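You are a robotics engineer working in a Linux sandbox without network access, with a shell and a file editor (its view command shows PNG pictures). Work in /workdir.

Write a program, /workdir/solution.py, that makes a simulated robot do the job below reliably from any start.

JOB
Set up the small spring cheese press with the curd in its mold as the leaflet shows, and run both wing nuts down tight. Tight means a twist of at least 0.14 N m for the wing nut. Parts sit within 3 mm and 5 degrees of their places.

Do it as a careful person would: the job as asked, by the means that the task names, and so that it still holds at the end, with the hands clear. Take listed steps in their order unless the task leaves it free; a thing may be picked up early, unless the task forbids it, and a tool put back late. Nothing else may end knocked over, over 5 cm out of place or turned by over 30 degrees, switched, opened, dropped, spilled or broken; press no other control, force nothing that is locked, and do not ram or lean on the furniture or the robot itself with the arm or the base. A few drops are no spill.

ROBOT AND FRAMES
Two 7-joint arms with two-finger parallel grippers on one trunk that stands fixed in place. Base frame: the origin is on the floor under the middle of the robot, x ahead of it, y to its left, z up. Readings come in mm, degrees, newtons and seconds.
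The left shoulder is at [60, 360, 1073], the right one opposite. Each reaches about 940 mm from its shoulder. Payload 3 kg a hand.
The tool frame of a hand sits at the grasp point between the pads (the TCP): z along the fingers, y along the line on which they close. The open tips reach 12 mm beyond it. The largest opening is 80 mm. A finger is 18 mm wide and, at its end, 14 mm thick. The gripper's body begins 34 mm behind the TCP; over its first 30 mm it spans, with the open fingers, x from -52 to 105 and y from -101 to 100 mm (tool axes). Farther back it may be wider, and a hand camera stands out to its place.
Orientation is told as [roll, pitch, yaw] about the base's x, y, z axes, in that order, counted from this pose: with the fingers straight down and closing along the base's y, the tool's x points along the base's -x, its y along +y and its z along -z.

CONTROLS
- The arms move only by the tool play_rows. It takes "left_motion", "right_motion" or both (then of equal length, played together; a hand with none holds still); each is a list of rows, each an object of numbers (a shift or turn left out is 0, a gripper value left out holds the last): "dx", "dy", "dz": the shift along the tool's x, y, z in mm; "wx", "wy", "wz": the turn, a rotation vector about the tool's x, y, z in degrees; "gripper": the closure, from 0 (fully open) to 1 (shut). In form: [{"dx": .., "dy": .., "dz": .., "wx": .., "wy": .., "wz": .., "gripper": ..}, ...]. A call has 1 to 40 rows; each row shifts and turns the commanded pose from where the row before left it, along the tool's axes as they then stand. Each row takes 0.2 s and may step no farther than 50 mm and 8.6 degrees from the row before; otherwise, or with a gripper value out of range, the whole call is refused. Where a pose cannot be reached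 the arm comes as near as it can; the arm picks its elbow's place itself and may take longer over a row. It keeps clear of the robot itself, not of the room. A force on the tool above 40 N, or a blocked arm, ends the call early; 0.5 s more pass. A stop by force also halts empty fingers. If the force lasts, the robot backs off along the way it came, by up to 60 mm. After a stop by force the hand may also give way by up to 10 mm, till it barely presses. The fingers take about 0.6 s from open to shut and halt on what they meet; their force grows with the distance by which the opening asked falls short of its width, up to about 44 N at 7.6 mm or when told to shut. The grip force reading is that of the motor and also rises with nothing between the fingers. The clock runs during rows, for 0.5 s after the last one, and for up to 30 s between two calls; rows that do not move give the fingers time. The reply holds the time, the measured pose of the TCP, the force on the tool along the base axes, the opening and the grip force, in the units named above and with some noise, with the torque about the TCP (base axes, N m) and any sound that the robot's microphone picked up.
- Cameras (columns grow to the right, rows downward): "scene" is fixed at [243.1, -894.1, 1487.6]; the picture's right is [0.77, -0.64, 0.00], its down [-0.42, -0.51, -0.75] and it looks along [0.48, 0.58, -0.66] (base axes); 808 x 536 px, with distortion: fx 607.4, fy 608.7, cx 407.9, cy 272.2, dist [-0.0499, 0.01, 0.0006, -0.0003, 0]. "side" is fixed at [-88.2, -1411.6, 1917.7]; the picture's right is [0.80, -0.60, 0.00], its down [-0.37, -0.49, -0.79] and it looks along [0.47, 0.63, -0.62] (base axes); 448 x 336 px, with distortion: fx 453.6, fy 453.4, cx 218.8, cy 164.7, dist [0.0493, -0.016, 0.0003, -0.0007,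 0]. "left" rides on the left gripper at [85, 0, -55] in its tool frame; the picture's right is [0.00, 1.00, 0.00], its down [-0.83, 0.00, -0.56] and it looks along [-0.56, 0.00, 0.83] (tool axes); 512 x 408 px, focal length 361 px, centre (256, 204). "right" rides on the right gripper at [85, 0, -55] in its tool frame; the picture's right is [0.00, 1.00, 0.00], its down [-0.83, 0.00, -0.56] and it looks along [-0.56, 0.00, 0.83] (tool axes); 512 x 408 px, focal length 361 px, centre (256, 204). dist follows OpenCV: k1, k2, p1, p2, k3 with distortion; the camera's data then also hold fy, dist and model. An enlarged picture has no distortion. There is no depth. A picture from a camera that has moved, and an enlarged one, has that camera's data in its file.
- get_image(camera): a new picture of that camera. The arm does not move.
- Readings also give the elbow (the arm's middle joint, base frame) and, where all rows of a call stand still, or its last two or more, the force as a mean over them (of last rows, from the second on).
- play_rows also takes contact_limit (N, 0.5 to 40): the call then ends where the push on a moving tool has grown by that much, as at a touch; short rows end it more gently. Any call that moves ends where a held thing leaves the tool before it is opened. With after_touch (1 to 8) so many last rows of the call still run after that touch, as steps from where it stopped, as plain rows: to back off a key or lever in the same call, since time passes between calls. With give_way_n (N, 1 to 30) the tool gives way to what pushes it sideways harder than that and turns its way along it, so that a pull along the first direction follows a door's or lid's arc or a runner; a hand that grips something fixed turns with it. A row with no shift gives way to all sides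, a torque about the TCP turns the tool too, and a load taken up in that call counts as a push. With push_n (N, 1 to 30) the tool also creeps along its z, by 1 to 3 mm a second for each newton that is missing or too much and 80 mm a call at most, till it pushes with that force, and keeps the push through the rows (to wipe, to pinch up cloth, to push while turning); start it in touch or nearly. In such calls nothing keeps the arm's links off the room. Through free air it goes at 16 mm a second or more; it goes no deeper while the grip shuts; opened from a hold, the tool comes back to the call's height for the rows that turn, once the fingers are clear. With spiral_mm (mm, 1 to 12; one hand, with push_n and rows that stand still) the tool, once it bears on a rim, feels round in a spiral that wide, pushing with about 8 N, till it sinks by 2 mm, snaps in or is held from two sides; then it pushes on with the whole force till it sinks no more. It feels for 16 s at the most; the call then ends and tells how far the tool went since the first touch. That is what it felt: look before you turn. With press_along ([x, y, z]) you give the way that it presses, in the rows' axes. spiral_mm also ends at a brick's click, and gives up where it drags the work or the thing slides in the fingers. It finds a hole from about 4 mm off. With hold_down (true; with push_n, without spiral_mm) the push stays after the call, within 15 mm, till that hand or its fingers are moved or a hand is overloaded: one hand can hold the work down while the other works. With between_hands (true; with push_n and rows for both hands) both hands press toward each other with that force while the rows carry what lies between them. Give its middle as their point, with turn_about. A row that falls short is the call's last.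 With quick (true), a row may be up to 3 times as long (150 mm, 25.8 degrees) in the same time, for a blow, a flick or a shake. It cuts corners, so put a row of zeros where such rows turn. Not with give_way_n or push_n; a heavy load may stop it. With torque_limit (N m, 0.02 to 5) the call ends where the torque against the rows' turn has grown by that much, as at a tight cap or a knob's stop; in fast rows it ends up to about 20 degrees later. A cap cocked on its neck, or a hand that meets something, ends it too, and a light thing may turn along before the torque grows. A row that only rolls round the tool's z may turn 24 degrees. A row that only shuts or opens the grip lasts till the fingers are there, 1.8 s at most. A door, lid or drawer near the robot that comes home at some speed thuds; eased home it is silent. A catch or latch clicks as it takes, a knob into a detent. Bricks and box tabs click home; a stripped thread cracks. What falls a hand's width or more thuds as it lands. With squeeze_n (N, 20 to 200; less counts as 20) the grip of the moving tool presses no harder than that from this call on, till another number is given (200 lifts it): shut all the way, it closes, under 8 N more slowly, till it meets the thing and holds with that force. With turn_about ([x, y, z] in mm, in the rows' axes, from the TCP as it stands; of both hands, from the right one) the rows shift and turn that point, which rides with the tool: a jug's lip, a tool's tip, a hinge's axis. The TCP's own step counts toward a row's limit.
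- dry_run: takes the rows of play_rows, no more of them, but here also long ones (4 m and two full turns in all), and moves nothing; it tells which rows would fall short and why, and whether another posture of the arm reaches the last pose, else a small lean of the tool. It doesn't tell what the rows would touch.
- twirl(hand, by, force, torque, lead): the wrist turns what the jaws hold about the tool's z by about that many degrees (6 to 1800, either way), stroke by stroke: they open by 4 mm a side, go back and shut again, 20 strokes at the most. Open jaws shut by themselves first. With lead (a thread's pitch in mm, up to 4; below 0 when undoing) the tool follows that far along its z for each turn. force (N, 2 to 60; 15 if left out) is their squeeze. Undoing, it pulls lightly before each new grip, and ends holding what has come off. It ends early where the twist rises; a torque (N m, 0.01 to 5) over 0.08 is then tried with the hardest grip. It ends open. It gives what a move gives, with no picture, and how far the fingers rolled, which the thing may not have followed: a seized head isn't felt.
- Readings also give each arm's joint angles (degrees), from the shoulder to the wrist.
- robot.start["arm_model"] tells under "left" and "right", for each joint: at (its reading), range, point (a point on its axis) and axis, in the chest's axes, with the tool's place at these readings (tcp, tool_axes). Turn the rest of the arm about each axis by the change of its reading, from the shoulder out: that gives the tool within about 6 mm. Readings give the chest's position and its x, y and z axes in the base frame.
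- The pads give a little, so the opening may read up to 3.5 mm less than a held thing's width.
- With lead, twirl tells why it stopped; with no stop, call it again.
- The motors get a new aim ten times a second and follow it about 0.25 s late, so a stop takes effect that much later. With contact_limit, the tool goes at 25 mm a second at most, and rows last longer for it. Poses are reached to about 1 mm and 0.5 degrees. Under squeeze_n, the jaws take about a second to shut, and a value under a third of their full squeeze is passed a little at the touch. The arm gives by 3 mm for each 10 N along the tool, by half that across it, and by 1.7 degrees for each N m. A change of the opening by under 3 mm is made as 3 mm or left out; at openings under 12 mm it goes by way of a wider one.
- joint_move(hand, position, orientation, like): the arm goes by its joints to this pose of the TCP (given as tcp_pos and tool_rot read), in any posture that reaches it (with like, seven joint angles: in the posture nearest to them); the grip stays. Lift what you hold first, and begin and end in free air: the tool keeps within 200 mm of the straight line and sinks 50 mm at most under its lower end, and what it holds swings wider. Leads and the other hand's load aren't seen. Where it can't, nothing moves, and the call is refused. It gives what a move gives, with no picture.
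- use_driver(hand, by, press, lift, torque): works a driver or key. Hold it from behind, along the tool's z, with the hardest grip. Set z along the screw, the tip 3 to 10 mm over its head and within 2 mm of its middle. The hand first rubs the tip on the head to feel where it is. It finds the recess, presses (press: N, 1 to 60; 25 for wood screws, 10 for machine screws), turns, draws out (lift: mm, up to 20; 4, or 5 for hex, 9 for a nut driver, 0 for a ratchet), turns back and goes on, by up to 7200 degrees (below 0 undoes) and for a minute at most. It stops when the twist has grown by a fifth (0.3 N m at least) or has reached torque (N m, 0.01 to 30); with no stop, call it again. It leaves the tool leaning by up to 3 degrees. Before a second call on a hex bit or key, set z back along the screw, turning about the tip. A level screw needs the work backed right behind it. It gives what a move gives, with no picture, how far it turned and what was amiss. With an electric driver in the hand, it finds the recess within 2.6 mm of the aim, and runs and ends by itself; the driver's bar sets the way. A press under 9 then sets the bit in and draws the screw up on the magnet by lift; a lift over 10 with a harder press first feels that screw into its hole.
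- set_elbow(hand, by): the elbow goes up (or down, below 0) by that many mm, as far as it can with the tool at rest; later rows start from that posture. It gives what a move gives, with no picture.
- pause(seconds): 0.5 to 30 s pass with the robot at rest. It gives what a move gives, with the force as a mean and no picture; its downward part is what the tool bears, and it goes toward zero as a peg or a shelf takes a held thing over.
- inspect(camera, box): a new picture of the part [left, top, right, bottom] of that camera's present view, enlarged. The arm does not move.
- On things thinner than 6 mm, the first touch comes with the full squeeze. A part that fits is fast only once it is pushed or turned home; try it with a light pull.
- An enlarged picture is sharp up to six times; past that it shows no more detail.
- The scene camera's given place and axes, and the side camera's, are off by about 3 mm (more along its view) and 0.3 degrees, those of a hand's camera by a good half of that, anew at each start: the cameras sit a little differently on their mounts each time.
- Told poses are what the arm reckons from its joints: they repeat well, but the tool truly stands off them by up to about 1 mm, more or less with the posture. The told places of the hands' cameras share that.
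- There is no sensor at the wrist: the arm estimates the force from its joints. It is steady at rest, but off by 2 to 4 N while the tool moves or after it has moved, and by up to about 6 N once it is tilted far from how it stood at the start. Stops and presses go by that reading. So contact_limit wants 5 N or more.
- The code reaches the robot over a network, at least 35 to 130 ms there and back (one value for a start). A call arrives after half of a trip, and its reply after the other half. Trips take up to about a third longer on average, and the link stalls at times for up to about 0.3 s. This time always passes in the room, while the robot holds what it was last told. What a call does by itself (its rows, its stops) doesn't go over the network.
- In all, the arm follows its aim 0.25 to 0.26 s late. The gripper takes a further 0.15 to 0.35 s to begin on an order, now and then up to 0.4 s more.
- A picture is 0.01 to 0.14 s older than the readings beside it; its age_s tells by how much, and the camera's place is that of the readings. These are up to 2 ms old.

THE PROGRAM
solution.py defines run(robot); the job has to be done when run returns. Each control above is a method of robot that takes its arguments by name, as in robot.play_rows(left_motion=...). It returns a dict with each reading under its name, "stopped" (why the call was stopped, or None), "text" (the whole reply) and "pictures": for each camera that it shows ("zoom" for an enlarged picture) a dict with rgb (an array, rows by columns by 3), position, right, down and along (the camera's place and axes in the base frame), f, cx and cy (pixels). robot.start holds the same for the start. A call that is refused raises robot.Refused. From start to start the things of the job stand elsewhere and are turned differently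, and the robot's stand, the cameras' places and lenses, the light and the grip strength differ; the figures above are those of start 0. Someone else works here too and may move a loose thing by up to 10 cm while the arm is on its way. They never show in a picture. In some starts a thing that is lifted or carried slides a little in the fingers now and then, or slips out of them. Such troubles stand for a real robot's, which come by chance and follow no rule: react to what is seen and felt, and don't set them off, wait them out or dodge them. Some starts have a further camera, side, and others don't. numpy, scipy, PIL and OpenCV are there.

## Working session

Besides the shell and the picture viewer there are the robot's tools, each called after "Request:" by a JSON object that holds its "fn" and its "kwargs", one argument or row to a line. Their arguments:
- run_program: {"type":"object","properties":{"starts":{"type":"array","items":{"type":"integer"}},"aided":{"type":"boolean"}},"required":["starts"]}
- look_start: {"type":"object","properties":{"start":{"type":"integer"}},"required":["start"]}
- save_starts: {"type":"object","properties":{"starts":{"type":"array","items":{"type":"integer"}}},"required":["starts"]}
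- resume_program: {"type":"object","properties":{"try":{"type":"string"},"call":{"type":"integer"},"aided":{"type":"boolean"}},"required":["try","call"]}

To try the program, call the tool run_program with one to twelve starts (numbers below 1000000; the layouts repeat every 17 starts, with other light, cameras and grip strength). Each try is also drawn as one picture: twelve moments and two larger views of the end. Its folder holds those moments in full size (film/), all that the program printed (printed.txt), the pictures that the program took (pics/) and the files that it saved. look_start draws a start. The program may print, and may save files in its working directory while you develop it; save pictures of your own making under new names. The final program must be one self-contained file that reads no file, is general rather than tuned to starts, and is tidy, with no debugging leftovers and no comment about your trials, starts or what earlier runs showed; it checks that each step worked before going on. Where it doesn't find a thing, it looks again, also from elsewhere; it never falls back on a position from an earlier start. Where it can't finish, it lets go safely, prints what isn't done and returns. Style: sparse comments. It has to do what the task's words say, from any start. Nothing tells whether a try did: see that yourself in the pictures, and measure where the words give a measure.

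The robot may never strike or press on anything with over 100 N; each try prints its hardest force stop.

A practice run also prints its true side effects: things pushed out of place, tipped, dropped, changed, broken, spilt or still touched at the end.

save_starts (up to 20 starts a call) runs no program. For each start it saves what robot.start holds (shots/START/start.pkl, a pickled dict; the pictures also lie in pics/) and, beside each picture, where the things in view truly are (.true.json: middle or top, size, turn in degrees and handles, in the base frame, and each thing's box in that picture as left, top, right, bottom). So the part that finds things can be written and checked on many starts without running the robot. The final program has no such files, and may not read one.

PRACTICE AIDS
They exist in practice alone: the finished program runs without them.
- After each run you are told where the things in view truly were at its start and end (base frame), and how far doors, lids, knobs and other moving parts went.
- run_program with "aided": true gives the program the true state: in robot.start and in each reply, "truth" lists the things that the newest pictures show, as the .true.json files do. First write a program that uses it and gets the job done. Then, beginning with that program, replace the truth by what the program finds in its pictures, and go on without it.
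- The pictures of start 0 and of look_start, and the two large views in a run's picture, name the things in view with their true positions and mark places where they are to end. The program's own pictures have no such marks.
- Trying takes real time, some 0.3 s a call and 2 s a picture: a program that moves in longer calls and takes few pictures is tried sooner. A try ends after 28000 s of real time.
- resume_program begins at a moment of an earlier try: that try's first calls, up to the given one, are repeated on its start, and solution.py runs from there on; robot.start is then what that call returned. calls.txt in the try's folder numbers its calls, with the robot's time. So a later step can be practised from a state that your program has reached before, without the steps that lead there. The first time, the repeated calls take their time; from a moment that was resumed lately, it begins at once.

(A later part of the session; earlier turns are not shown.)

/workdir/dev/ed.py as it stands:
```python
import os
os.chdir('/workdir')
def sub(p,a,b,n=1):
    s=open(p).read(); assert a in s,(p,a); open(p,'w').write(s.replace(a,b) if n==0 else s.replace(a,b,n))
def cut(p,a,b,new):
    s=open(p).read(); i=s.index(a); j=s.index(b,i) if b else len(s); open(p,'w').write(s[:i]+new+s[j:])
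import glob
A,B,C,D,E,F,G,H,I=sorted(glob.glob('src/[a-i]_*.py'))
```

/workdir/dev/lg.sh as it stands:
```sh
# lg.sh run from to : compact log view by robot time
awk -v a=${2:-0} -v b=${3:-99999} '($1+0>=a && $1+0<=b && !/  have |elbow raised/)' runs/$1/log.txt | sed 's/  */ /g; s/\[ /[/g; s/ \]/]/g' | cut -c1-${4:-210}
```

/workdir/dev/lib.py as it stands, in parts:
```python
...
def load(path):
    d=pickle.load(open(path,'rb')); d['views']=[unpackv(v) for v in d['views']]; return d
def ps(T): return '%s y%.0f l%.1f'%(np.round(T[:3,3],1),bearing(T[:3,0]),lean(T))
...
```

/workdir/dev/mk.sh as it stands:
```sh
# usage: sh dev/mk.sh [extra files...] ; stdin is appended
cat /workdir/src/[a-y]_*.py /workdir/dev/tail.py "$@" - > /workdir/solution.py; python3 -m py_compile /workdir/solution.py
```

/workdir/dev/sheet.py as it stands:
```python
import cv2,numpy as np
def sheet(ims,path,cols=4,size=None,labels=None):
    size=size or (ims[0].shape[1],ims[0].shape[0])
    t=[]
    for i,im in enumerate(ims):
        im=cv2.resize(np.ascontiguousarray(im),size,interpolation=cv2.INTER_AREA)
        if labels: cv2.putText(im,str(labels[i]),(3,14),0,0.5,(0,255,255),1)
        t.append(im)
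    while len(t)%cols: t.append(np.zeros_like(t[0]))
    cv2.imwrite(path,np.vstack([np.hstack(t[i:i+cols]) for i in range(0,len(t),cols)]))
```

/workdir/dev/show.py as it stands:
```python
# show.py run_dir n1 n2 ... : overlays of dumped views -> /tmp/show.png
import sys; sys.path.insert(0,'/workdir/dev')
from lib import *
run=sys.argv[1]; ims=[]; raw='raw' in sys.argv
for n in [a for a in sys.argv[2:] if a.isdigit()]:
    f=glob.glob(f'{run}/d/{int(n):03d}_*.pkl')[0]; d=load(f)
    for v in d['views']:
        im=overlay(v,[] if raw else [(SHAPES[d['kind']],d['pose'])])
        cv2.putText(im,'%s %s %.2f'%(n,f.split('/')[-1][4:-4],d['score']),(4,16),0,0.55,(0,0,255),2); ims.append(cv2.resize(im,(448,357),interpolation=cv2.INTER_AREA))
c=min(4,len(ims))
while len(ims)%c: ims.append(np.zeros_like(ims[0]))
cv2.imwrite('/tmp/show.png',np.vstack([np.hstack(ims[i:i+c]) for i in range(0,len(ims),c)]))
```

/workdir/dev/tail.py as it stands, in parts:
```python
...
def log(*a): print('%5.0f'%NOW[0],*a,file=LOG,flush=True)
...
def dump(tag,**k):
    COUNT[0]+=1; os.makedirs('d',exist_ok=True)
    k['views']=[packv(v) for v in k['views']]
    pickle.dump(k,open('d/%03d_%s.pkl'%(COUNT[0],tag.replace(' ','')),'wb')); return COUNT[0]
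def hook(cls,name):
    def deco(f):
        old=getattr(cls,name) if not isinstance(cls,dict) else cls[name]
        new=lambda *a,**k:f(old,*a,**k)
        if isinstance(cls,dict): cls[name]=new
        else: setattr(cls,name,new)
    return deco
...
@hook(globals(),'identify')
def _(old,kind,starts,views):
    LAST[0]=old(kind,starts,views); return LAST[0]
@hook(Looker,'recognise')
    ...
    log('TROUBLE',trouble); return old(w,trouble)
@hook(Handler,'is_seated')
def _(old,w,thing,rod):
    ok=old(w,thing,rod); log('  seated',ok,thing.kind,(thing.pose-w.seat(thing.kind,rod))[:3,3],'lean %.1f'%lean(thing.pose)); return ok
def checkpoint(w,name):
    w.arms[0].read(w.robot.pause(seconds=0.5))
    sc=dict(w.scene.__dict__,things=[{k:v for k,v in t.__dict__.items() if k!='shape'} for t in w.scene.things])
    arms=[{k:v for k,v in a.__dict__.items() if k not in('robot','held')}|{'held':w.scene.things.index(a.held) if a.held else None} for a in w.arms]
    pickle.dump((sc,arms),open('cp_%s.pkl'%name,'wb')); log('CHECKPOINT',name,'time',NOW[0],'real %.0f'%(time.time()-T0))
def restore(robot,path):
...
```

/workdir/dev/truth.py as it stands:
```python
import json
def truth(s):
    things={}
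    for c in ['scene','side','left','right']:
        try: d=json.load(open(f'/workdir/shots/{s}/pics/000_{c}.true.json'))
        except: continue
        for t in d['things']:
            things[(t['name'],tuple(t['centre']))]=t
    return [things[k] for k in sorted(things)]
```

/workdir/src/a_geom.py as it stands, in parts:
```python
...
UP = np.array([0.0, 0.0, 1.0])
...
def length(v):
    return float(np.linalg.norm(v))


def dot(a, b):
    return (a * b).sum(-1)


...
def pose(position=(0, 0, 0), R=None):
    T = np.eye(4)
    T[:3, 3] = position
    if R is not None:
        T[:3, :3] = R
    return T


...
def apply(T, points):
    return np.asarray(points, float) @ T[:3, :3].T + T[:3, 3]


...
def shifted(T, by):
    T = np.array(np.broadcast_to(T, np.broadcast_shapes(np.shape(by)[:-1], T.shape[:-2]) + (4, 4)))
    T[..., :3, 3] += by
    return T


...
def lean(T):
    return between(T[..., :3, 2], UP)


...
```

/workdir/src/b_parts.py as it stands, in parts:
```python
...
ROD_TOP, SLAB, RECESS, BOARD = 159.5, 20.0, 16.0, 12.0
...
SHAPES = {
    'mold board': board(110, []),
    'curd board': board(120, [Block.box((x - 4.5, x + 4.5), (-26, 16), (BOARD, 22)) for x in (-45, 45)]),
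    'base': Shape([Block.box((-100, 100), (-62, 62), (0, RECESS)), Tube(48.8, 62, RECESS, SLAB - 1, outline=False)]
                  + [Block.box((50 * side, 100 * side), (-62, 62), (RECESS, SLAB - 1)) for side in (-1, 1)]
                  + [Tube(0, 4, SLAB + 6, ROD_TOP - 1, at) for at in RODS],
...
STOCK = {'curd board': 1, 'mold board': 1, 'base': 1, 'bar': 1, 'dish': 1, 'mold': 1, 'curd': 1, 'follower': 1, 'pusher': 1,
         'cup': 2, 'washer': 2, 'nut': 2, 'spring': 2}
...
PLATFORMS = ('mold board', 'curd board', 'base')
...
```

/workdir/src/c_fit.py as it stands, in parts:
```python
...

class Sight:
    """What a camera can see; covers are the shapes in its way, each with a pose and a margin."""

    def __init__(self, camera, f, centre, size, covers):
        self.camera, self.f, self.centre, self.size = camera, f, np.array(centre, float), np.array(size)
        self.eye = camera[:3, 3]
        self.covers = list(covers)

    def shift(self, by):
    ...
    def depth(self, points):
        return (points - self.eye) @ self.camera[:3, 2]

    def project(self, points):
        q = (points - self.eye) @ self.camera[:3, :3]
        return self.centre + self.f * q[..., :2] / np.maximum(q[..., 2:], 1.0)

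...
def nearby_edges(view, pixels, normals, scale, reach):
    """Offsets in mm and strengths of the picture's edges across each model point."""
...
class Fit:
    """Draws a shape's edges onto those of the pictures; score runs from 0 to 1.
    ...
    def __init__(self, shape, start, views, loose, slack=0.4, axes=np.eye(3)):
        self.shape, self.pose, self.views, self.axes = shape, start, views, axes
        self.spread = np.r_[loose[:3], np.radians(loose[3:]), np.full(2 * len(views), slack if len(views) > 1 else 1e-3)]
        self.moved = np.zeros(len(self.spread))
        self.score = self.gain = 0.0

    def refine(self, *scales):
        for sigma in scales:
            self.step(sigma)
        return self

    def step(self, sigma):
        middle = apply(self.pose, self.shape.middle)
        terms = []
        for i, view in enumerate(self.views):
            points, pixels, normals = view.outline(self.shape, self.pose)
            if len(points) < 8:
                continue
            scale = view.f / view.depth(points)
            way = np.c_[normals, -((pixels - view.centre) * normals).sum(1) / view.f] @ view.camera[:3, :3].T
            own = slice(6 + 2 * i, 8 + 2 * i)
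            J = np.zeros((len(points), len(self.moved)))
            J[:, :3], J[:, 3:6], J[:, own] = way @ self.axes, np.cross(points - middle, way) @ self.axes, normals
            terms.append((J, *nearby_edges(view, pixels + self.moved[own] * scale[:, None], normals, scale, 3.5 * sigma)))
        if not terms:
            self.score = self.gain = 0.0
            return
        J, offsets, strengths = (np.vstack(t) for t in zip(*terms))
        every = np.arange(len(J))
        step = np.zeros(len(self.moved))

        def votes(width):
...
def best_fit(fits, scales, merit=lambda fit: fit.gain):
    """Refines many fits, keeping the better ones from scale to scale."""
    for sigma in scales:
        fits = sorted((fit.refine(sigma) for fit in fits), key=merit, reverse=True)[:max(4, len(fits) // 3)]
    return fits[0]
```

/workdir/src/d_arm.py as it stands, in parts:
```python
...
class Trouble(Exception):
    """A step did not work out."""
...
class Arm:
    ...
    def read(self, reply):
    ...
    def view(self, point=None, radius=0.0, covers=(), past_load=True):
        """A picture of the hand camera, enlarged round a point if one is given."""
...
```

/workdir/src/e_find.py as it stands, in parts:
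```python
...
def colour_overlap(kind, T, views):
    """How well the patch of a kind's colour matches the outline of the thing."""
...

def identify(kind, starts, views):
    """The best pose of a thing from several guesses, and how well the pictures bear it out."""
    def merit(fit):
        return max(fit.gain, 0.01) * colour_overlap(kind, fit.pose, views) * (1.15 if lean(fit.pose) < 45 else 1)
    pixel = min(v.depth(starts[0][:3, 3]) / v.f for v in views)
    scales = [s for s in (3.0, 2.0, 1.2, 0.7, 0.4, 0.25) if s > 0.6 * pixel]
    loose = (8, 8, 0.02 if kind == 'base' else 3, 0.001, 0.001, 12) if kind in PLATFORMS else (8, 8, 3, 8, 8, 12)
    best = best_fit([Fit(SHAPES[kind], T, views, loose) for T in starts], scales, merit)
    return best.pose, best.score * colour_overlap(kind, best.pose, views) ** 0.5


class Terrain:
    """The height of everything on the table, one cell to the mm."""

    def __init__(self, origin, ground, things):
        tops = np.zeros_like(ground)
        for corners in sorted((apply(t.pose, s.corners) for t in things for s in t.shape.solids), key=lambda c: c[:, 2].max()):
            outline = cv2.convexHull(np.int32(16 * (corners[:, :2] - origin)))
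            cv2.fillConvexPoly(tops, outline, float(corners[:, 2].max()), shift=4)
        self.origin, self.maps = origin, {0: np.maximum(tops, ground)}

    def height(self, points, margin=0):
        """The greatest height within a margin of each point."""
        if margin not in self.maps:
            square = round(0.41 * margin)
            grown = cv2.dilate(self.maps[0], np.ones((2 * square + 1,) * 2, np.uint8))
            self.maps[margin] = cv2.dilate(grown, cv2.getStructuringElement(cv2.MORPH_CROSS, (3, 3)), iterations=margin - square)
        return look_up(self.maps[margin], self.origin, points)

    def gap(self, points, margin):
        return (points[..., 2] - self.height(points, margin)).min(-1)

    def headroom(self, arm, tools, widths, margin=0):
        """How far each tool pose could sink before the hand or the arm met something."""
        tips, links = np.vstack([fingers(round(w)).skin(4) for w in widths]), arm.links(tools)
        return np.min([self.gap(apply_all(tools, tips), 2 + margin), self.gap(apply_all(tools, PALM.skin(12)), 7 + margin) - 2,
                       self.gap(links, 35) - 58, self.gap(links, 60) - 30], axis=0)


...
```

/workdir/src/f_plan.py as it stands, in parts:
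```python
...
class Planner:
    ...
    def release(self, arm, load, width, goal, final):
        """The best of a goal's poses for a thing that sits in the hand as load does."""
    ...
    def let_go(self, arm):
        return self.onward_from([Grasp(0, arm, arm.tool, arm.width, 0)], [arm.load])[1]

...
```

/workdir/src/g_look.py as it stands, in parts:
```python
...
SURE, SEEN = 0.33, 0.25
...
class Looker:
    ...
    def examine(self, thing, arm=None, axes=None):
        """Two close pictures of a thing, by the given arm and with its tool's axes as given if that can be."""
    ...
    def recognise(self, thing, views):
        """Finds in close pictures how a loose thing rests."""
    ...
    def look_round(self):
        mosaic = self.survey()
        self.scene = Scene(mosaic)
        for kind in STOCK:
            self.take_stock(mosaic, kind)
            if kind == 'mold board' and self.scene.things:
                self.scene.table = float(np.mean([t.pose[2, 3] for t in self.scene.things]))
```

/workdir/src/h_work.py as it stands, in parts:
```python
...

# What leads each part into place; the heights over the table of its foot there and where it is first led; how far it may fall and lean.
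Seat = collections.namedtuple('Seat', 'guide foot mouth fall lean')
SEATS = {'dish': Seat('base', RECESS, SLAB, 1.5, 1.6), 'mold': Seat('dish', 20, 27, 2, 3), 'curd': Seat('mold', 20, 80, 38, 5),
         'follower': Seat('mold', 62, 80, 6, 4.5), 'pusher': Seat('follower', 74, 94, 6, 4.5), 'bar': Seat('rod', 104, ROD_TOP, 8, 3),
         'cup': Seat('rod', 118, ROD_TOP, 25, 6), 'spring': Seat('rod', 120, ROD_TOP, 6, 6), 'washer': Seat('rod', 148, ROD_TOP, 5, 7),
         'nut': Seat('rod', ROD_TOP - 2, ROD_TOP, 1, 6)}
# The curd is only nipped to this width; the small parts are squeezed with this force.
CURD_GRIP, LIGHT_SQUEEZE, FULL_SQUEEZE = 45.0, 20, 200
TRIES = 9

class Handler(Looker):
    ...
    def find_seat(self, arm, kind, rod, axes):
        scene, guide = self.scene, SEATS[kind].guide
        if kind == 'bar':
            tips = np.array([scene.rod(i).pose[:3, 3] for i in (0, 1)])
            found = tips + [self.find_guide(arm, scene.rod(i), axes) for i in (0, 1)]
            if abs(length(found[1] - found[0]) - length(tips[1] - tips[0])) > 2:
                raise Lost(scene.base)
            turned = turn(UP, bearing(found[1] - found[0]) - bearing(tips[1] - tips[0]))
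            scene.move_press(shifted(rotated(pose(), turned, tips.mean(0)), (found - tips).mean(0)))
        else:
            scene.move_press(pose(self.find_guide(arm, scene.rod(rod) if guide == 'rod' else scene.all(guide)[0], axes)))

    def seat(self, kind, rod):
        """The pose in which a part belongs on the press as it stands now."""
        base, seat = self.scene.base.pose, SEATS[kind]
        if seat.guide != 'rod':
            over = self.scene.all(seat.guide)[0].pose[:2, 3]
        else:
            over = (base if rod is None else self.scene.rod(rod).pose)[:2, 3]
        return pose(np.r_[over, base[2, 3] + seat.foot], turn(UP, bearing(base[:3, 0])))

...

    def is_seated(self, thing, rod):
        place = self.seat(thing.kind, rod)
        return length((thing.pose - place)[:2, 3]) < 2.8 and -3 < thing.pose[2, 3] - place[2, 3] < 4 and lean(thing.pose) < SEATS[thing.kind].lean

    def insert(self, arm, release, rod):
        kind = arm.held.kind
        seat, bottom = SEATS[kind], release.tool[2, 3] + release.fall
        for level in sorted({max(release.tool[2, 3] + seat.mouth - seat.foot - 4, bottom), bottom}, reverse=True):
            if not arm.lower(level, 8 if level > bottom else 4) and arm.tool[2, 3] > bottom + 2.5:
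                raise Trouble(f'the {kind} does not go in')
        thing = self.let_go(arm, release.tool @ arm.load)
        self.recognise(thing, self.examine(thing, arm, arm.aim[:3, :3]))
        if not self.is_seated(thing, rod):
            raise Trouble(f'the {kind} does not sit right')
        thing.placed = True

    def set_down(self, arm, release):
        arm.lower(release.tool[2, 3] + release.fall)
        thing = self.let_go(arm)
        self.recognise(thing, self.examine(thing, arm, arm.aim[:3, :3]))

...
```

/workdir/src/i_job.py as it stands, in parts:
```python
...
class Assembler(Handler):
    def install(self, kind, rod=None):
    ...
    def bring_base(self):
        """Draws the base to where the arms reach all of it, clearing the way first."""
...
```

View /tmp/show.png

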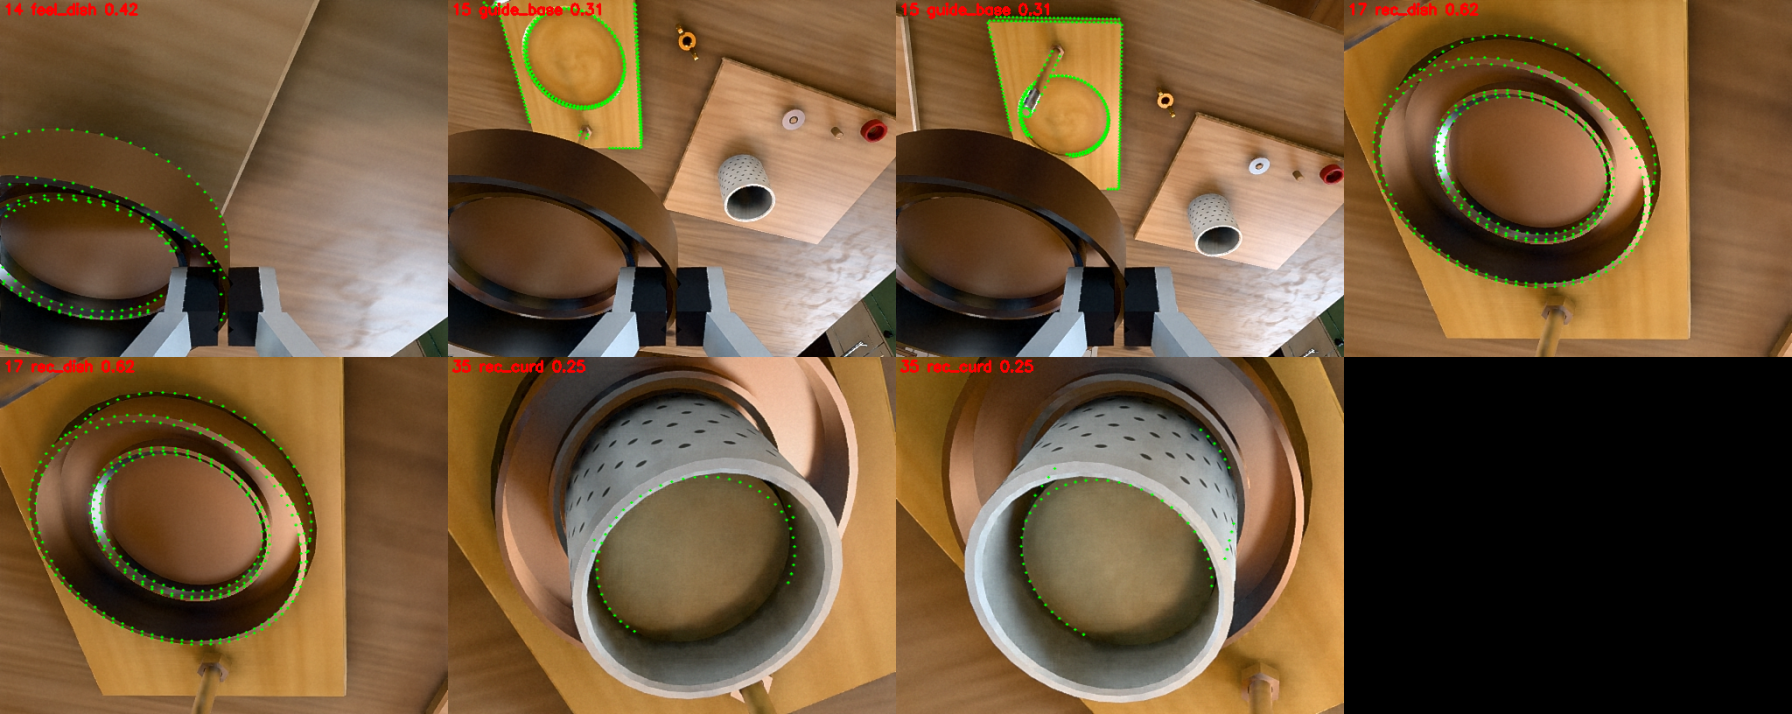

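```bash
cd /workdir; python3 - <<'E'
exec(open('/workdir/dev/ed.py').read())
sub(C,"""np.full(2 * len(views), slack if len(views) > 1 else 1e-3)]""","""SWELL, np.full(2 * len(views), slack if len(views) > 1 else 1e-3)]""")
sub(C,"own = slice(6 + 2 * i, 8 + 2 * i)","own, spokes = slice(7 + 2 * i, 9 + 2 * i), (pixels - view.project(middle)) / scale[:, None]")
sub(C,"""            terms.append((J, *nearby_edges(view, pixels + self.moved[own] * scale[:, None], normals, scale, 3.5 * sigma)))""",
"""            J[:, 6] = dot(spokes, normals)
            expected = pixels + (self.moved[own] + self.moved[6] * spokes) * scale[:, None]
            terms.append((J, *nearby_edges(view, expected, normals, scale, 3.5 * sigma)))""")
sub(C,"class Sight:","SWELL = 0.012\n\n\nclass Sight:")
E
cat > /tmp/t.py <<'E'
import sys; sys.path.insert(0,'/workdir/dev')
from lib import *
import lib
for sw in (1e-5,0.012,0.03):
  lib.SWELL=sw; print(sw)
  for n in (12,17,18,23,24,29,30,14,20,26,32):
    d=load(glob.glob(f'/workdir/runs/017_start2/d/{n:03d}_*')[0]); sh=SHAPES[d['kind']]
    if 'tool' in d:
        f=Fit(sh,d['before'],d['views'],(2,.4,2,3,6,3),axes=d['tool'][:3,:3]).refine(1,.6,.4,.25)
        print('  ',n,d['kind'],'feel',(apply(f.pose,sh.middle)-apply(d['before'],sh.middle))@d['tool'][:3,:3],'%.2f sw %.3f'%(f.score,f.moved[6]))
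    else:
        f=Fit(sh,d['pose'],d['views'],(8,8,3,8,8,12)).refine(.7,.4,.25,.25)
        print('  ',n,d['kind'],ps(f.pose),'%.2f sw %.3f'%(f.score,f.moved[6]),f.moved[7:])
E
python3 /tmp/t.py
```

```text
1e-05
   12 dish [840.9 179.7 758.7] y-0 l0.4 0.55 sw 0.000 [ 0.87  0.06 -0.87 -0.06]
   17 dish [ 699.9 -169.9  763. ] y0 l0.1 0.62 sw 0.000 [-0.01  0.02  0.01 -0.02]
   18 dish [ 699.9 -170.7  763.8] y-0 l0.0 0.58 sw 0.000 [-0.53  0.11  0.53 -0.11]
   23 dish [ 700.9 -172.   763.5] y15 l0.0 0.56 sw 0.000 [-0.72  0.06  0.72 -0.06]
   24 mold [790.3  49.  758.9] y0 l0.2 0.60 sw 0.000 [-0.39  0.03  0.39 -0.03]
   29 mold [ 700.2 -171.9  767.1] y-45 l0.6 0.49 sw 0.000 [ 0.64 -0.3  -0.64  0.3 ]
   30 curd [ 838.8 -385.9  756.8] y0 l0.9 0.58 sw -0.000 [ 0.03  0.21 -0.03 -0.21]
   14 dish feel [-1.98  0.26  2.58] 0.42 sw -0.000
   20 dish feel [-1.47 -0.09  2.34] 0.40 sw -0.000
   26 mold feel [ 0.13 -0.03  0.05] 0.61 sw 0.000
   32 curd feel [-3.93  0.    2.31] 0.63 sw -0.000
0.012
   12 dish [841.8 179.9 757.5] y-0 l0.2 0.56 sw 0.010 [ 0.33 -0.12 -0.33  0.11]
   17 dish [ 700.6 -170.2  761.9] y0 l0.1 0.65 sw 0.007 [-0.01  0.01  0.01 -0.03]
   18 dish [ 700.5 -170.7  762.6] y-0 l0.1 0.59 sw 0.008 [-0.09  0.1   0.09 -0.11]
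   23 dish [ 701.5 -171.7  762. ] y15 l0.1 0.56 sw 0.011 [-0.13  0.07  0.13 -0.08]
   24 mold [790.8  49.3 758.3] y0 l0.2 0.60 sw 0.005 [-0.09  0.03  0.09 -0.04]
   29 mold [ 700.9 -172.   765.7] y-45 l0.5 0.51 sw 0.015 [ 0.07 -0.14 -0.07  0.13]
   30 curd [ 838.8 -385.9  756.8] y0 l0.9 0.58 sw -0.000 [ 0.03  0.21 -0.03 -0.21]
   14 dish feel [-2.09  0.42  2.57] 0.42 sw 0.005
   20 dish feel [-0.67 -0.05  1.83] 0.34 sw -0.003
   26 mold feel [-0.14 -0.02  0.28] 0.61 sw 0.004
   32 curd feel [-2.91 -0.01  1.47] 0.63 sw -0.012
0.03
   12 dish [841.8 179.9 757.4] y-0 l0.2 0.56 sw 0.011 [ 0.3  -0.13 -0.3   0.11]
   17 dish [ 701.1 -170.4  761.1] y0 l0.1 0.65 sw 0.012 [-0.01  0.01  0.01 -0.03]
   18 dish [ 700.5 -170.7  762.5] y-0 l0.1 0.59 sw 0.009 [-0.04  0.1   0.04 -0.11]
   23 dish [ 701.6 -171.7  761.8] y15 l0.1 0.56 sw 0.012 [-0.06  0.07  0.06 -0.08]
   24 mold [790.8  49.3 758.2] y0 l0.2 0.60 sw 0.005 [-0.07  0.03  0.07 -0.04]
   29 mold [ 701.1 -172.1  765.4] y-45 l0.4 0.51 sw 0.017 [-0.04 -0.11  0.04  0.09]
   30 curd [ 838.8 -385.9  756.8] y0 l0.9 0.58 sw -0.000 [ 0.03  0.21 -0.03 -0.21]
   14 dish feel [-0.57  0.16  1.46] 0.39 sw 0.013
   20 dish feel [-1.48 -0.22  1.45] 0.40 sw 0.018
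   26 mold feel [-0.54 -0.01  0.59] 0.61 sw 0.009
   32 curd feel [-1.54 -0.04  0.35] 0.63 sw -0.029
```

```bash
cd /workdir; python3 - <<'E'
exec(open('/workdir/dev/ed.py').read())
sub(C,"SWELL = 0.012","# How much larger or smaller than its shape a thing may look.\nSWELL = 0.02")
cut(E,"def identify(","class Terrain",'''def identify(kind, starts, views, coarsest=3.0):
    """The best pose of a thing from several guesses, and how well the pictures bear it out."""
    def merit(fit):
        return max(fit.gain, 0.01) * colour_overlap(kind, fit.pose, views) * (1.15 if lean(fit.pose) < 45 else 1)
    pixel = min(v.depth(starts[0][:3, 3]) / v.f for v in views)
    scales = [s for s in (3.0, 2.0, 1.2, 0.7, 0.4, 0.25) if 0.6 * pixel < s <= coarsest]
    loose = (8, 8, 0.02 if kind == 'base' else 3, 0.001, 0.001, 12) if kind in PLATFORMS else (8, 8, 3, 8, 8, 12)
    loose = np.multiply(loose, coarsest / 3)
    best = best_fit([Fit(SHAPES[kind], T, views, loose) for T in starts], scales, merit)
    return best.pose, best.score * colour_overlap(kind, best.pose, views) ** 0.5


''')
sub(H,"'dish': Seat('base', RECESS","'dish': Seat('rods', RECESS")
sub(H,"'bar': Seat('rod', 104","'bar': Seat('rods', 104")
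sub(H,"        if kind == 'bar':\n            tips","        if guide == 'rods':\n            tips")
sub(H,"        if seat.guide != 'rod':\n","        if seat.guide in STOCK:\n")
cut(H,"    def is_seated(","    def insert(",'''    def is_seated(self, thing, rod):
        place = self.seat(thing.kind, rod)
        return length((thing.pose - place)[:2, 3]) < 2.8 and -3 < thing.pose[2, 3] - place[2, 3] < 3 and lean(thing.pose) < SEATS[thing.kind].lean

    def check_seat(self, thing, rod, arm):
        views = self.examine(thing, arm, arm.aim[:3, :3])
        starts = [shifted(thing.pose, by) for by in 1.5 * np.vstack([np.zeros(3), np.eye(3), -np.eye(3)])]
        thing.pose, score = identify(thing.kind, starts, views, 0.7)
        if score < SURE or not self.is_seated(thing, rod):
            self.recognise(thing, views)
        if not self.is_seated(thing, rod):
            raise Trouble(f'the {thing.kind} does not sit right')
        thing.placed = True

''')
cut(H,"        thing = self.let_go(arm, release.tool @ arm.load)","    def set_down","        self.check_seat(self.let_go(arm, release.tool @ arm.load), rod, arm)\n\n")
sub('dev/tail.py',"""def _(old,kind,starts,views):
    LAST[0]=old(kind,starts,views); return LAST[0]""","""def _(old,kind,starts,views,coarsest=3.0):
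    LAST[0]=T,s=old(kind,starts,views,coarsest)
    if coarsest<3: log('  seatfit #%d'%dump('seat_'+kind,kind=kind,before=starts[0],pose=T,score=s,views=views),kind,'%.2f'%s,ps(T))
    return LAST[0]""")
sub('dev/tail.py',"""def _(old,w,thing,rod):
    ok=old(w,thing,rod); log('  seated',ok,thing.kind,(thing.pose-w.seat(thing.kind,rod))[:3,3],'lean %.1f'%lean(thing.pose)); return ok""",
"""def _(old,w,thing,rod,arm):
    try: return old(w,thing,rod,arm)
    finally: log('  seated',thing.placed,thing.kind,(thing.pose-w.seat(thing.kind,rod))[:3,3],'lean %.1f'%lean(thing.pose))""")
sub('dev/tail.py',"@hook(Handler,'is_seated')","@hook(Handler,'check_seat')")
E
cat > dev/callno.sh <<'E'
# callno.sh run checkpoint : number of the call that ends at that checkpoint
t=$(grep "CHECKPOINT $2 " runs/$1/log.txt | awk '{print $5}'); grep -n pause runs/$1/calls.txt | cut -c1-80 | awk -v t=$t '{print}' | grep -E " $(echo $t | cut -d. -f1)\.| $(( $(echo $t | cut -d. -f1) - 1 ))\."; echo time $t
E
sh dev/callno.sh 017_start2 mold; grep -A2 -B1 "pause" runs/017_start2/calls.txt | cut -c1-100 | sed -n 20,30p
```

```text
277:277 322.4 s pause
time 322.4
238 280.5 s dry_run
239 283.1 s play_rows
--
276 320.9 s inspect
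277 322.4 s pause
278 323.2 s dry_run
279 325.8 s play_rows
--
293 338.6 s play_rows
294 340.1 s pause
295 340.9 s play_rows
```

```bash
cd /workdir; cat >> dev/tail.py <<'E'
STEPS=[('look',lambda w:w.look_round()),('base',lambda w:w.bring_base())]+[(k,lambda w,k=k:w.install(k)) for k in ('dish','mold','curd','follower','pusher','bar')]
STEPS+=[(k+str(r),lambda w,k=k,r=r:w.install(k,r)) for k in ('cup','spring','washer') for r in (0,1)]
def flow(w,after=None,upto=None):
    names=[n for n,_ in STEPS]
    try:
        for n,f in STEPS[names.index(after)+1 if after else 0:names.index(upto)+1 if upto else None]:
            log('==',n); f(w); checkpoint(w,n)
    except Exception: log(traceback.format_exc()); print(traceback.format_exc()[-300:])
    print('real %.0f sim %.0f'%(time.time()-T0,NOW[0]))
E
cat > dev/run_all.py <<'E'
def run(robot):
    flow(Assembler(robot))
E
cat > dev/res.sh <<'E'
# res.sh run checkpoint [upto]: build a solution that resumes there, print the call number
sh dev/mk.sh <<X
def run(robot):
    flow(restore(robot,'/workdir/runs/$1/cp_$2.pkl'),'$2',$([ -n "$3" ] && echo "'$3'" || echo None))
X
t=$(grep "CHECKPOINT $2 " runs/$1/log.txt | awk '{print $5}'); grep " $t s pause" runs/$1/calls.txt
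E
sh dev/res.sh 017_start2 mold
```

```text
277 322.4 s pause
```

Request:
{"fn": "resume_program", "kwargs": {
  "try": "017_start2",
  "call": 277
}}

```text
start 2: the program ran to its end; ended at 426 s after 103 calls; force stops 0; side effects: none; picture: runs/018_start2/film.png
truly, at the start (base frame, mm): spring press base middle [864.0, -122.0, 825.0], turned -3.0 degrees; whey dish middle [841.0, 180.0, 768.0], turned 98.0 degrees; cheese mold middle [791.0, 50.0, 787.0], turned -72.0 degrees; drained curd middle [839.0, -385.0, 778.0], turned -90.0 degrees; maple follower middle [839.0, -470.0, 773.0], turned -90.0 degrees; walnut pusher middle [931.0, -421.0, 760.0], turned -154.0 degrees; oak crossbar middle [755.0, -465.0, 774.0], turned -90.0 degrees; spring cup middle [688.0, 175.0, 762.0], turned -85.0 degrees; press spring middle [629.0, 197.0, 759.0], turned -108.0 degrees; wide washer middle [699.0, 74.0, 766.0], turned -92.0 degrees; spring cup middle [707.0, -397.0, 762.0], turned 105.0 degrees; press spring middle [626.0, -416.0, 759.0], turned 121.0 degrees; wide washer middle [685.0, -495.0, 766.0], turned -90.0 degrees; wing nut middle [666.0, -78.0, 753.0], turned 86.0 degrees; wing nut middle [702.0, -624.0, 753.0], turned 65.0 degrees; cheese mold board middle [775.0, 101.0, 758.0], turned -92.0 degrees
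truly, at the end (base frame, mm): spring press base middle [701.0, -170.0, 825.0], turned 15.0 degrees; whey dish middle [701.0, -171.0, 772.0], turned 113.0 degrees; cheese mold middle [700.0, -170.0, 795.0], turned -116.0 degrees; drained curd middle [699.0, -169.0, 786.0], turned -103.0 degrees; maple follower middle [839.0, -470.0, 773.0], turned -90.0 degrees; walnut pusher middle [931.0, -421.0, 760.0], turned -154.0 degrees; oak crossbar middle [755.0, -465.0, 774.0], turned -90.0 degrees; spring cup middle [688.0, 175.0, 762.0], turned -85.0 degrees; press spring middle [629.0, 197.0, 759.0], turned -108.0 degrees; wide washer middle [699.0, 74.0, 766.0], turned -92.0 degrees; spring cup middle [707.0, -397.0, 762.0], turned 105.0 degrees; press spring middle [626.0, -416.0, 759.0], turned 121.0 degrees; wide washer middle [685.0, -495.0, 766.0], turned -90.0 degrees; wing nut middle [654.0, -66.0, 755.0], turned 48.0 degrees; wing nut middle [702.0, -624.0, 753.0], turned 65.0 degrees; curd board middle [760.0, -465.0, 758.0], turned -90.0 degrees
trying again: stopped in row 1 (right hand): the held thing left the tool; the commanded pose is now the measured one
trying again: the curd does not sit right
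trying again: no hand can take the curd where it lies
trying again: no hand can take the curd where it lies
trying again: no hand can take the curd where it lies
trying again: no hand can take the curd where it lies
trying again: no hand can take the curd where it lies
~~~~~^^^^^^^^^^^^^^^^^^^^
  File "solution.py", line 1498, in size_up
    self.shove(thing, doubt)
    ~~~~~~~~~~^^^^^^^^^^^^^^
  File "solution.py", line 1479, in shove
    raise Trouble(f'no hand can take the {thing.kind} where it lies')
<run_path>.Trouble: no hand can take the curd where it lies

real 394 sim 426
```

```bash
cd /workdir; sh dev/lg.sh 018_start2 335 372 200 | grep -v " plan "; ls runs/018_start2/d | head -12
```

```text
 337 lowered True 0.2 over the level F [1. -0.3 -0.7]
 338 grip 45.0 r [838.2 -385.7 796.8] y-15 s4.8 err [-1.8 0. 0.2] F [1.0, -0.2, -0.8] M -0.06 w 45.0 1.4 q [-1, 60, 0, 65, -1, 49, 14] 
 339 STOP r [838.2 -385.8 801.5] y-15 s4.8 err [-1.8 -0.1 -20.1] F [0.6, 0.6, -2.9] M -0.15 w 45.0 1.0 q [-1, 60, 0, 65, -1, 49, 14] ['stopped in row 1 (right hand): the held thing left the tool; the 
 339 TROUBLE stopped in row 1 (right hand): the held thing left the tool; the commanded pose is now the measured one
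 343 feel #3 curd 0.60 (gain 3.2 / 3.5) shift [-2.01 -0.09 0.67] turn [-0.1 -0.8 0.] w 45.0
 351 guide #4 mold 0.52 [700.9 -172.1 765.8] y-45 l0.3 moved [0.43 -0.18 -1.22]
 353 feel #5 curd 0.67 (gain 4.1 / 4.0) shift [-0.5 0.04 0.76] turn [0. 2. -0.] w 45.0
 357 lowered True -0.4 over the level F [-1.3 0.8 -1.9]
 360 lowered True -0.2 over the level F [-0.3 1.9 -2.7]
 361 grip 54.0 r [698.8 -170.9 840.1] y-30 s5.4 err [0.2 -0.1 -0.3] F [-0.5, 1.9, -1.9] M 0.09 w 54.0 0.0 q [19, 36, -2, 102, -4, 37, 51] 
 367 seatfit #6 curd 0.17 [699.1 -171.6 764.8] y-15 l0.8
 367 recognise #7 curd 0.40 [697.2 -168.7 764.4] y-15 l3.2 mid [698.1 -169.5 785.4] moved [-1. 2.4 -0.4]
 367 seated False curd [-3.71 3.35 -0.27] lean 3.2
 367 TROUBLE the curd does not sit right
001_rec_curd.pkl
002_conf_curd.pkl
003_feel_curd.pkl
004_guide_mold.pkl
005_feel_curd.pkl
006_seat_curd.pkl
007_rec_curd.pkl
008_rec_curd.pkl
009_rec_curd.pkl
010_rec_curd.pkl
011_rec_curd.pkl
012_rec_curd.pkl
```

```bash
cd /workdir; python3 dev/show.py runs/018_start2 6 7
```

```text
(no output)
```

View /tmp/show.png

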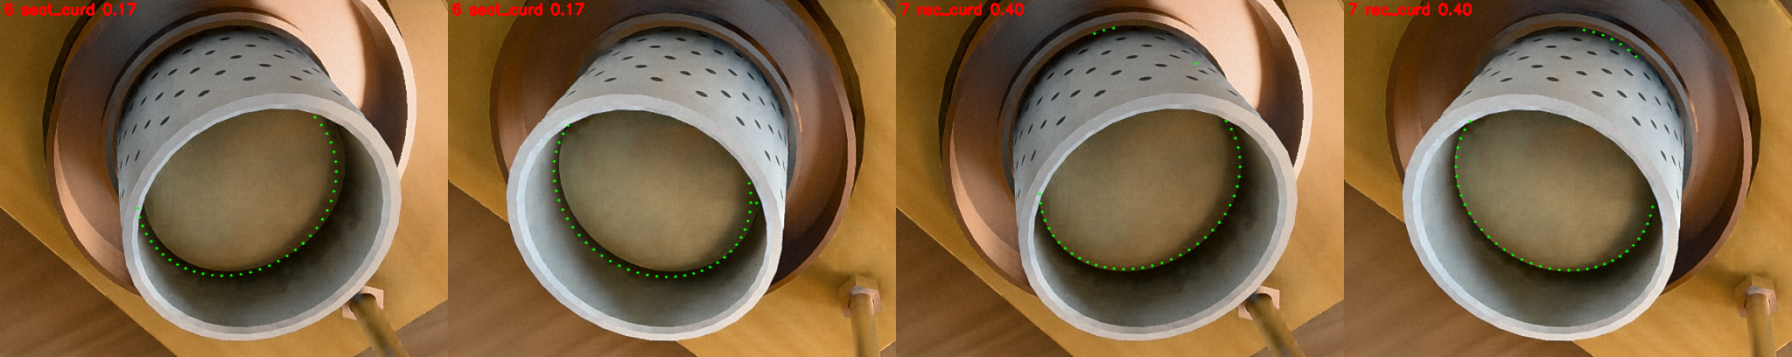

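```bash
cd /workdir; cat > /tmp/t.py <<'E'
import sys; sys.path.insert(0,'/workdir/dev')
from lib import *
for f in ('017_start2/d/035','018_start2/d/006'):
    d=load(glob.glob(f'/workdir/runs/{f}_*')[0]); sh=SHAPES[d['kind']]
    for c in (0.7,1.2,2.0):
      for b in ((700.9,-172.1,765.8),(699,-171,764)):
        T,s=identify('curd',[shifted(pose(b),by) for by in 1.5*np.vstack([np.zeros(3),np.eye(3),-np.eye(3)])],d['views'],c)
        print(f,c,ps(T),apply(T,[0,0,42]),'%.2f'%s,'%.2f'%colour_overlap('curd',T,d['views']))
E
python3 /tmp/t.py
```

```text
017_start2/d/035 0.7 [ 703.4 -171.3  766.2] y0 l0.7 [ 702.89 -171.33  808.23] 0.21 0.28
017_start2/d/035 0.7 [ 699.6 -172.   765.7] y-0 l1.5 [ 700.51 -171.39  807.64] 0.16 0.30
017_start2/d/035 1.2 [ 703.4 -171.3  766.7] y0 l0.9 [ 702.72 -171.34  808.71] 0.22 0.28
017_start2/d/035 1.2 [ 699.5 -172.3  765.6] y-0 l1.9 [ 700.6  -171.43  807.53] 0.17 0.30
017_start2/d/035 2.0 [ 700.3 -171.4  765.1] y-0 l7.7 [ 705.74 -170.27  806.69] 0.26 0.31
017_start2/d/035 2.0 [ 696.6 -176.9  766.2] y-0 l4.7 [ 697.87 -173.69  808.05] 0.20 0.30
018_start2/d/006 0.7 [ 698.9 -171.6  765.7] y-0 l0.3 [ 698.72 -171.66  807.7 ] 0.17 0.29
018_start2/d/006 0.7 [ 698.6 -169.7  764.1] y-0 l0.4 [ 698.66 -169.96  806.06] 0.45 0.28
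018_start2/d/006 1.2 [ 700.8 -170.5  765.7] y0 l1.3 [ 701.36 -171.21  807.64] 0.16 0.27
018_start2/d/006 1.2 [ 698.4 -169.6  764.2] y-0 l0.6 [ 698.68 -169.98  806.16] 0.45 0.28
018_start2/d/006 2.0 [ 698.1 -169.5  764.8] y0 l0.9 [ 698.59 -169.92  806.8 ] 0.45 0.28
018_start2/d/006 2.0 [ 698.3 -169.6  764.3] y-0 l0.7 [ 698.69 -169.98  806.26] 0.45 0.28
```

```bash
cd /workdir; python3 - <<'E'
exec(open('/workdir/dev/ed.py').read())
cut(H,"    def is_seated(","    def insert(",'''    def is_seated(self, thing, rod):
        miss = apply(thing.pose, thing.shape.height * UP) - apply(self.seat(thing.kind, rod), thing.shape.height * UP)
        return length(miss[:2]) < SEATS[thing.kind].play and abs(miss[2]) < 3 and lean(thing.pose) < SEATS[thing.kind].lean

    def check_seat(self, thing, rod, arm):
        views = self.examine(thing, arm, arm.aim[:3, :3])
        starts = [shifted(thing.pose, by) for by in itertools.product((0, -1.7, 1.7), repeat=3)]
        thing.pose, score = identify(thing.kind, starts, views, 0.7)
        shaded = thing.kind == 'curd'
        if score < (SURE / 2 if shaded else SURE) or not self.is_seated(thing, rod):
            self.recognise(thing, views)
        if not self.is_seated(thing, rod):
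            raise Trouble(f'the {thing.kind} does not sit right')
        thing.placed = True

''')
cut(H,"# What leads each","# The curd is only",'''# What leads each part into place; the heights over the table of its foot there and where it is first led;
# how far it may be let fall, and how far off centre and aslant it may look once it is seated.
Seat = collections.namedtuple('Seat', 'guide foot mouth fall play lean')
SEATS = {'dish': Seat('rods', RECESS, SLAB, 1.5, 2.8, 1.6), 'mold': Seat('dish', 20, 27, 2, 3, 3), 'curd': Seat('mold', 20, 80, 38, 4.5, 6),
         'follower': Seat('mold', 62, 80, 6, 3.5, 4.5), 'pusher': Seat('follower', 74, 94, 6, 3.5, 4.5),
         'bar': Seat('rods', 104, ROD_TOP, 8, 3, 3), 'cup': Seat('rod', 118, ROD_TOP, 25, 3, 6),
         'spring': Seat('rod', 120, ROD_TOP, 6, 4, 8), 'washer': Seat('rod', 148, ROD_TOP, 5, 3, 8),
         'nut': Seat('rod', ROD_TOP - 2, ROD_TOP, 1, 3, 6)}
''')
E
sh dev/res.sh 017_start2 mold
```

```text
277 322.4 s pause
```

Request:
{"fn": "resume_program", "kwargs": {
  "try": "017_start2",
  "call": 277
}}

```text
start 2: the program ran to its end; ended at 853 s after 507 calls; force stops 0; side effects: none; picture: runs/019_start2/film.png
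truly, at the start (base frame, mm): spring press base middle [864.0, -122.0, 825.0], turned -3.0 degrees; whey dish middle [841.0, 180.0, 768.0], turned 98.0 degrees; cheese mold middle [791.0, 50.0, 787.0], turned -72.0 degrees; drained curd middle [839.0, -385.0, 778.0], turned -90.0 degrees; maple follower middle [839.0, -470.0, 773.0], turned -90.0 degrees; walnut pusher middle [931.0, -421.0, 760.0], turned -154.0 degrees; oak crossbar middle [755.0, -465.0, 774.0], turned -90.0 degrees; spring cup middle [688.0, 175.0, 762.0], turned -85.0 degrees; press spring middle [629.0, 197.0, 759.0], turned -108.0 degrees; wide washer middle [699.0, 74.0, 766.0], turned -92.0 degrees; spring cup middle [707.0, -397.0, 762.0], turned 105.0 degrees; press spring middle [626.0, -416.0, 759.0], turned 121.0 degrees; wide washer middle [685.0, -495.0, 766.0], turned -90.0 degrees; wing nut middle [666.0, -78.0, 753.0], turned 86.0 degrees; wing nut middle [702.0, -624.0, 753.0], turned 65.0 degrees; cheese mold board middle [775.0, 101.0, 758.0], turned -92.0 degrees
truly, at the end (base frame, mm): spring press base middle [701.0, -170.0, 825.0], turned 15.0 degrees; whey dish middle [701.0, -171.0, 772.0], turned 113.0 degrees; cheese mold middle [700.0, -170.0, 795.0], turned -115.0 degrees; drained curd middle [699.0, -169.0, 786.0], turned -104.0 degrees; maple follower middle [700.0, -170.0, 823.0], turned -75.0 degrees; walnut pusher middle [700.0, -170.0, 834.0], turned -19.0 degrees; oak crossbar middle [702.0, -170.0, 856.0], turned 15.0 degrees; spring cup middle [774.0, -150.0, 868.0], turned -145.0 degrees; press spring middle [774.0, -150.0, 880.0], turned 127.0 degrees; wide washer middle [774.0, -151.0, 895.0], turned -77.0 degrees; spring cup middle [630.0,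 -190.0, 868.0], turned 45.0 degrees; press spring middle [630.0, -191.0, 880.0], turned -104.0 degrees; wide washer middle [629.0, -190.0, 895.0], turned -81.0 degrees; wing nut middle [654.0, -66.0, 755.0], turned 48.0 degrees; wing nut middle [702.0, -624.0, 753.0], turned 65.0 degrees; cheese mold board middle [775.0, 101.0, 758.0], turned -92.0 degrees
trying again: stopped in row 1 (right hand): the held thing left the tool; the commanded pose is now the measured one
real 661 sim 852
```

```bash
cd /workdir; sh dev/lg.sh 019_start2 360 999 150 | grep "seat\|==\|lowered F\|feel\|guide" | sed 's/(gain.*) //; s/ y[-0-9]* l/ l/' | cut -c1-100 | head -90; t=$(grep "CHECKPOINT washer1 " runs/019_start2/log.txt | awk '{print $5}'); grep " $t s pause" runs/019_start2/calls.txt
```

```text
 368 seatfit #6 curd 0.48 [698.7 -170.1 763.5] l0.2
 368 seated True curd [-2.18 1.89 -1.46] lean 0.2
 369 == follower
 385 feel #9 follower 0.56 shift [-0.04 0.01 0.12] turn [-0.3 -0.2 0.] w 14.7
 389 guide #10 mold 0.50 [700.4 -170.7 765.6] l0.3 moved [-0.54 1.37 -0.46]
 392 feel #11 follower 0.63 shift [-0. -0.02 -0.04] turn [0.1 -0.2 -0.] w 14.7
 405 seatfit #12 follower 0.45 [700.2 -171.1 807.3] l0.2
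 405 seated True follower [-0.12 -0.4 0.82] lean 0.2
 406 == pusher
 430 feel #15 pusher 0.71 shift [-0.26 0.11 -0.32] turn [0.3 -1.5 0.3] w 45.6
 443 guide #16 follower 0.65 [700.5 -171.1 807.7] l0.2 moved [0.21 -0.03 0.36]
 447 feel #17 pusher 0.71 shift [-0.08 -0.01 -0.03] turn [0.2 -0.3 0.2] w 45.6
 460 seatfit #18 pusher 0.58 [699.9 -170.8 820.4] l0.2
 460 seated True pusher [-0.56 0.29 1.49] lean 0.2
 461 == bar
 477 feel #21 bar 0.76 shift [0.15 0.03 0.22] turn [-0.3 0.2 -0.2] w 31.2
 483 guide #22 rod 0.63 [629.2 -190.3 905.3] l0.2 moved [-0.06 -2.04 0.94]
 486 guide #23 rod 0.63 [774.2 -151.1 905.4] l0.2 moved [0.08 -1.7 0.97]
 488 feel #24 bar 0.66 shift [0.01 -0.01 0.09] turn [0.3 0.1 0.] w 31.2
 505 seatfit #25 bar 0.56 [702. -170.3 849.9] l1.0
 505 seated True bar [0.28 0.44 0.03] lean 1.0
 506 == cup0
 521 feel #28 cup 0.81 shift [0.18 -0.01 0.08] turn [-0.1 0.1 0.] w 24.6
 526 guide #29 rod 0.65 [628.9 -190.3 905.2] l0.1 moved [-0.33 0.03 -0.12]
 528 feel #30 cup 0.75 shift [0.09 0.01 -0.06] turn [0. 0.1 -0.] w 24.6
 544 seatfit #31 cup 0.62 [629.1 -191.1 863.7] l0.3
 544 seated True cup [0.21 -0.87 -0.01] lean 0.3
 546 == cup1
 566 feel #34 cup 0.84 shift [-0.07 0.13 0.24] turn [-0.2 -0. 0.1] w 24.0
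 571 guide #35 rod 0.62 [773.5 -151.3 905.6] l0.1 moved [-0.21 -0.21 0.36]
 573 feel #36 cup 0.86 shift [0.02 -0.07 -0.02] turn [0. 0. -0.] w 24.0
 589 seatfit #37 cup 0.68 [772.7 -151.3 863.9] l0.2
 589 seated True cup [-0.84 -0.01 -0.21] lean 0.2
 590 == spring0
 609 feel #40 spring 0.59 shift [-0.12 -0.06 0.07] turn [0.3 -1.5 0.] w 16.2
 614 guide #41 rod 0.66 [628.8 -190.5 905.5] l0.0 moved [0.12 -0.07 -0.12]
 616 feel #42 spring 0.73 shift [-2.01 -0.08 -5.34] turn [1.2 25.4 -0.2] w 16.2
 622 feel #43 spring 0.82 shift [-0.58 -0.11 0.86] turn [0.7 3.2 -0.3] w 16.2
 624 lowered False 7.8 over the level F [0.7 -0.9 -2.7]
 650 feel #47 spring 0.64 shift [0.06 0.22 -0.27] turn [0.8 -2.2 -0.] w 16.2
 655 guide #48 rod 0.68 [629.6 -190.5 905.3] l0.0 moved [0.72 0.02 -0.18]
 656 feel #49 spring 0.55 shift [0.45 -0.05 -0.25] turn [0.1 -2.5 -0.] w 16.2
 673 seatfit #50 spring 0.30 [630.1 -190.7 866.2] l0.6
 673 seated True spring [0.67 1.1 1.25] lean 4.0
 675 == spring1
 693 feel #54 spring 0.81 shift [-1.5 0.15 -7.23] turn [3.8 15.4 -1.3] w 16.2
 698 feel #55 spring 0.73 shift [-0.24 0.08 0.7] turn [-4.5 0.4 2.3] w 16.2
 700 feel #56 spring 0.74 shift [-0.03 0.09 -0.27] turn [0.2 -0.2 -0.1] w 16.2
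 702 lowered False 8.1 over the level F [1.2 -2.6 -2.8]
 729 feel #60 spring 0.51 shift [-0.36 -0.04 0.06] turn [-0.6 -1. 0.] w 15.9
 739 guide #61 rod 0.68 [773.4 -151.1 905.6] l0.1 moved [-0.95 0.23 0.28]
 741 feel #62 spring 0.60 shift [-0.02 0.07 0.05] turn [0.5 -2.2 -0.] w 15.9
 756 seatfit #63 spring 0.41 [774.7 -150.1 866.1] l0.4
 756 seated True spring [1.25 0.99 0.07] lean 0.4
 758 == washer0
 781 feel #67 washer 0.94 shift [-0.37 -0.01 -0.22] turn [-0. -0.3 -0.] w 22.5
 786 guide #68 rod 0.56 [629.3 -190.6 905.4] l0.1 moved [0.7 -0.28 -0.14]
 788 feel #69 washer 0.85 shift [0.07 0.02 -0.04] turn [0. 0.3 0.] w 22.5
 803 seatfit #70 washer 0.78 [628.9 -191.5 895.4] l0.5
 803 seated True washer [-0.44 -0.88 1.48] lean 0.5
 804 == washer1
 830 feel #74 washer 0.86 shift [0.03 0. 0.02] turn [-0.2 0.2 0.] w 23.4
 834 guide #75 rod 0.55 [774. -151.4 905.7] l0.1 moved [-0.12 -0.05 0.26]
 837 feel #76 washer 0.88 shift [0.04 -0.01 -0.03] turn [0.1 0.1 -0.] w 23.4
 851 seatfit #77 washer 0.79 [774.5 -151.3 894.5] l0.3
 851 seated True washer [0.51 0.18 0.27] lean 0.3
784 852.5 s pause
```

```bash
cd /workdir; python3 dev/show.py runs/019_start2 40 42 54 55 50 63
```

```text
(no output)
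```

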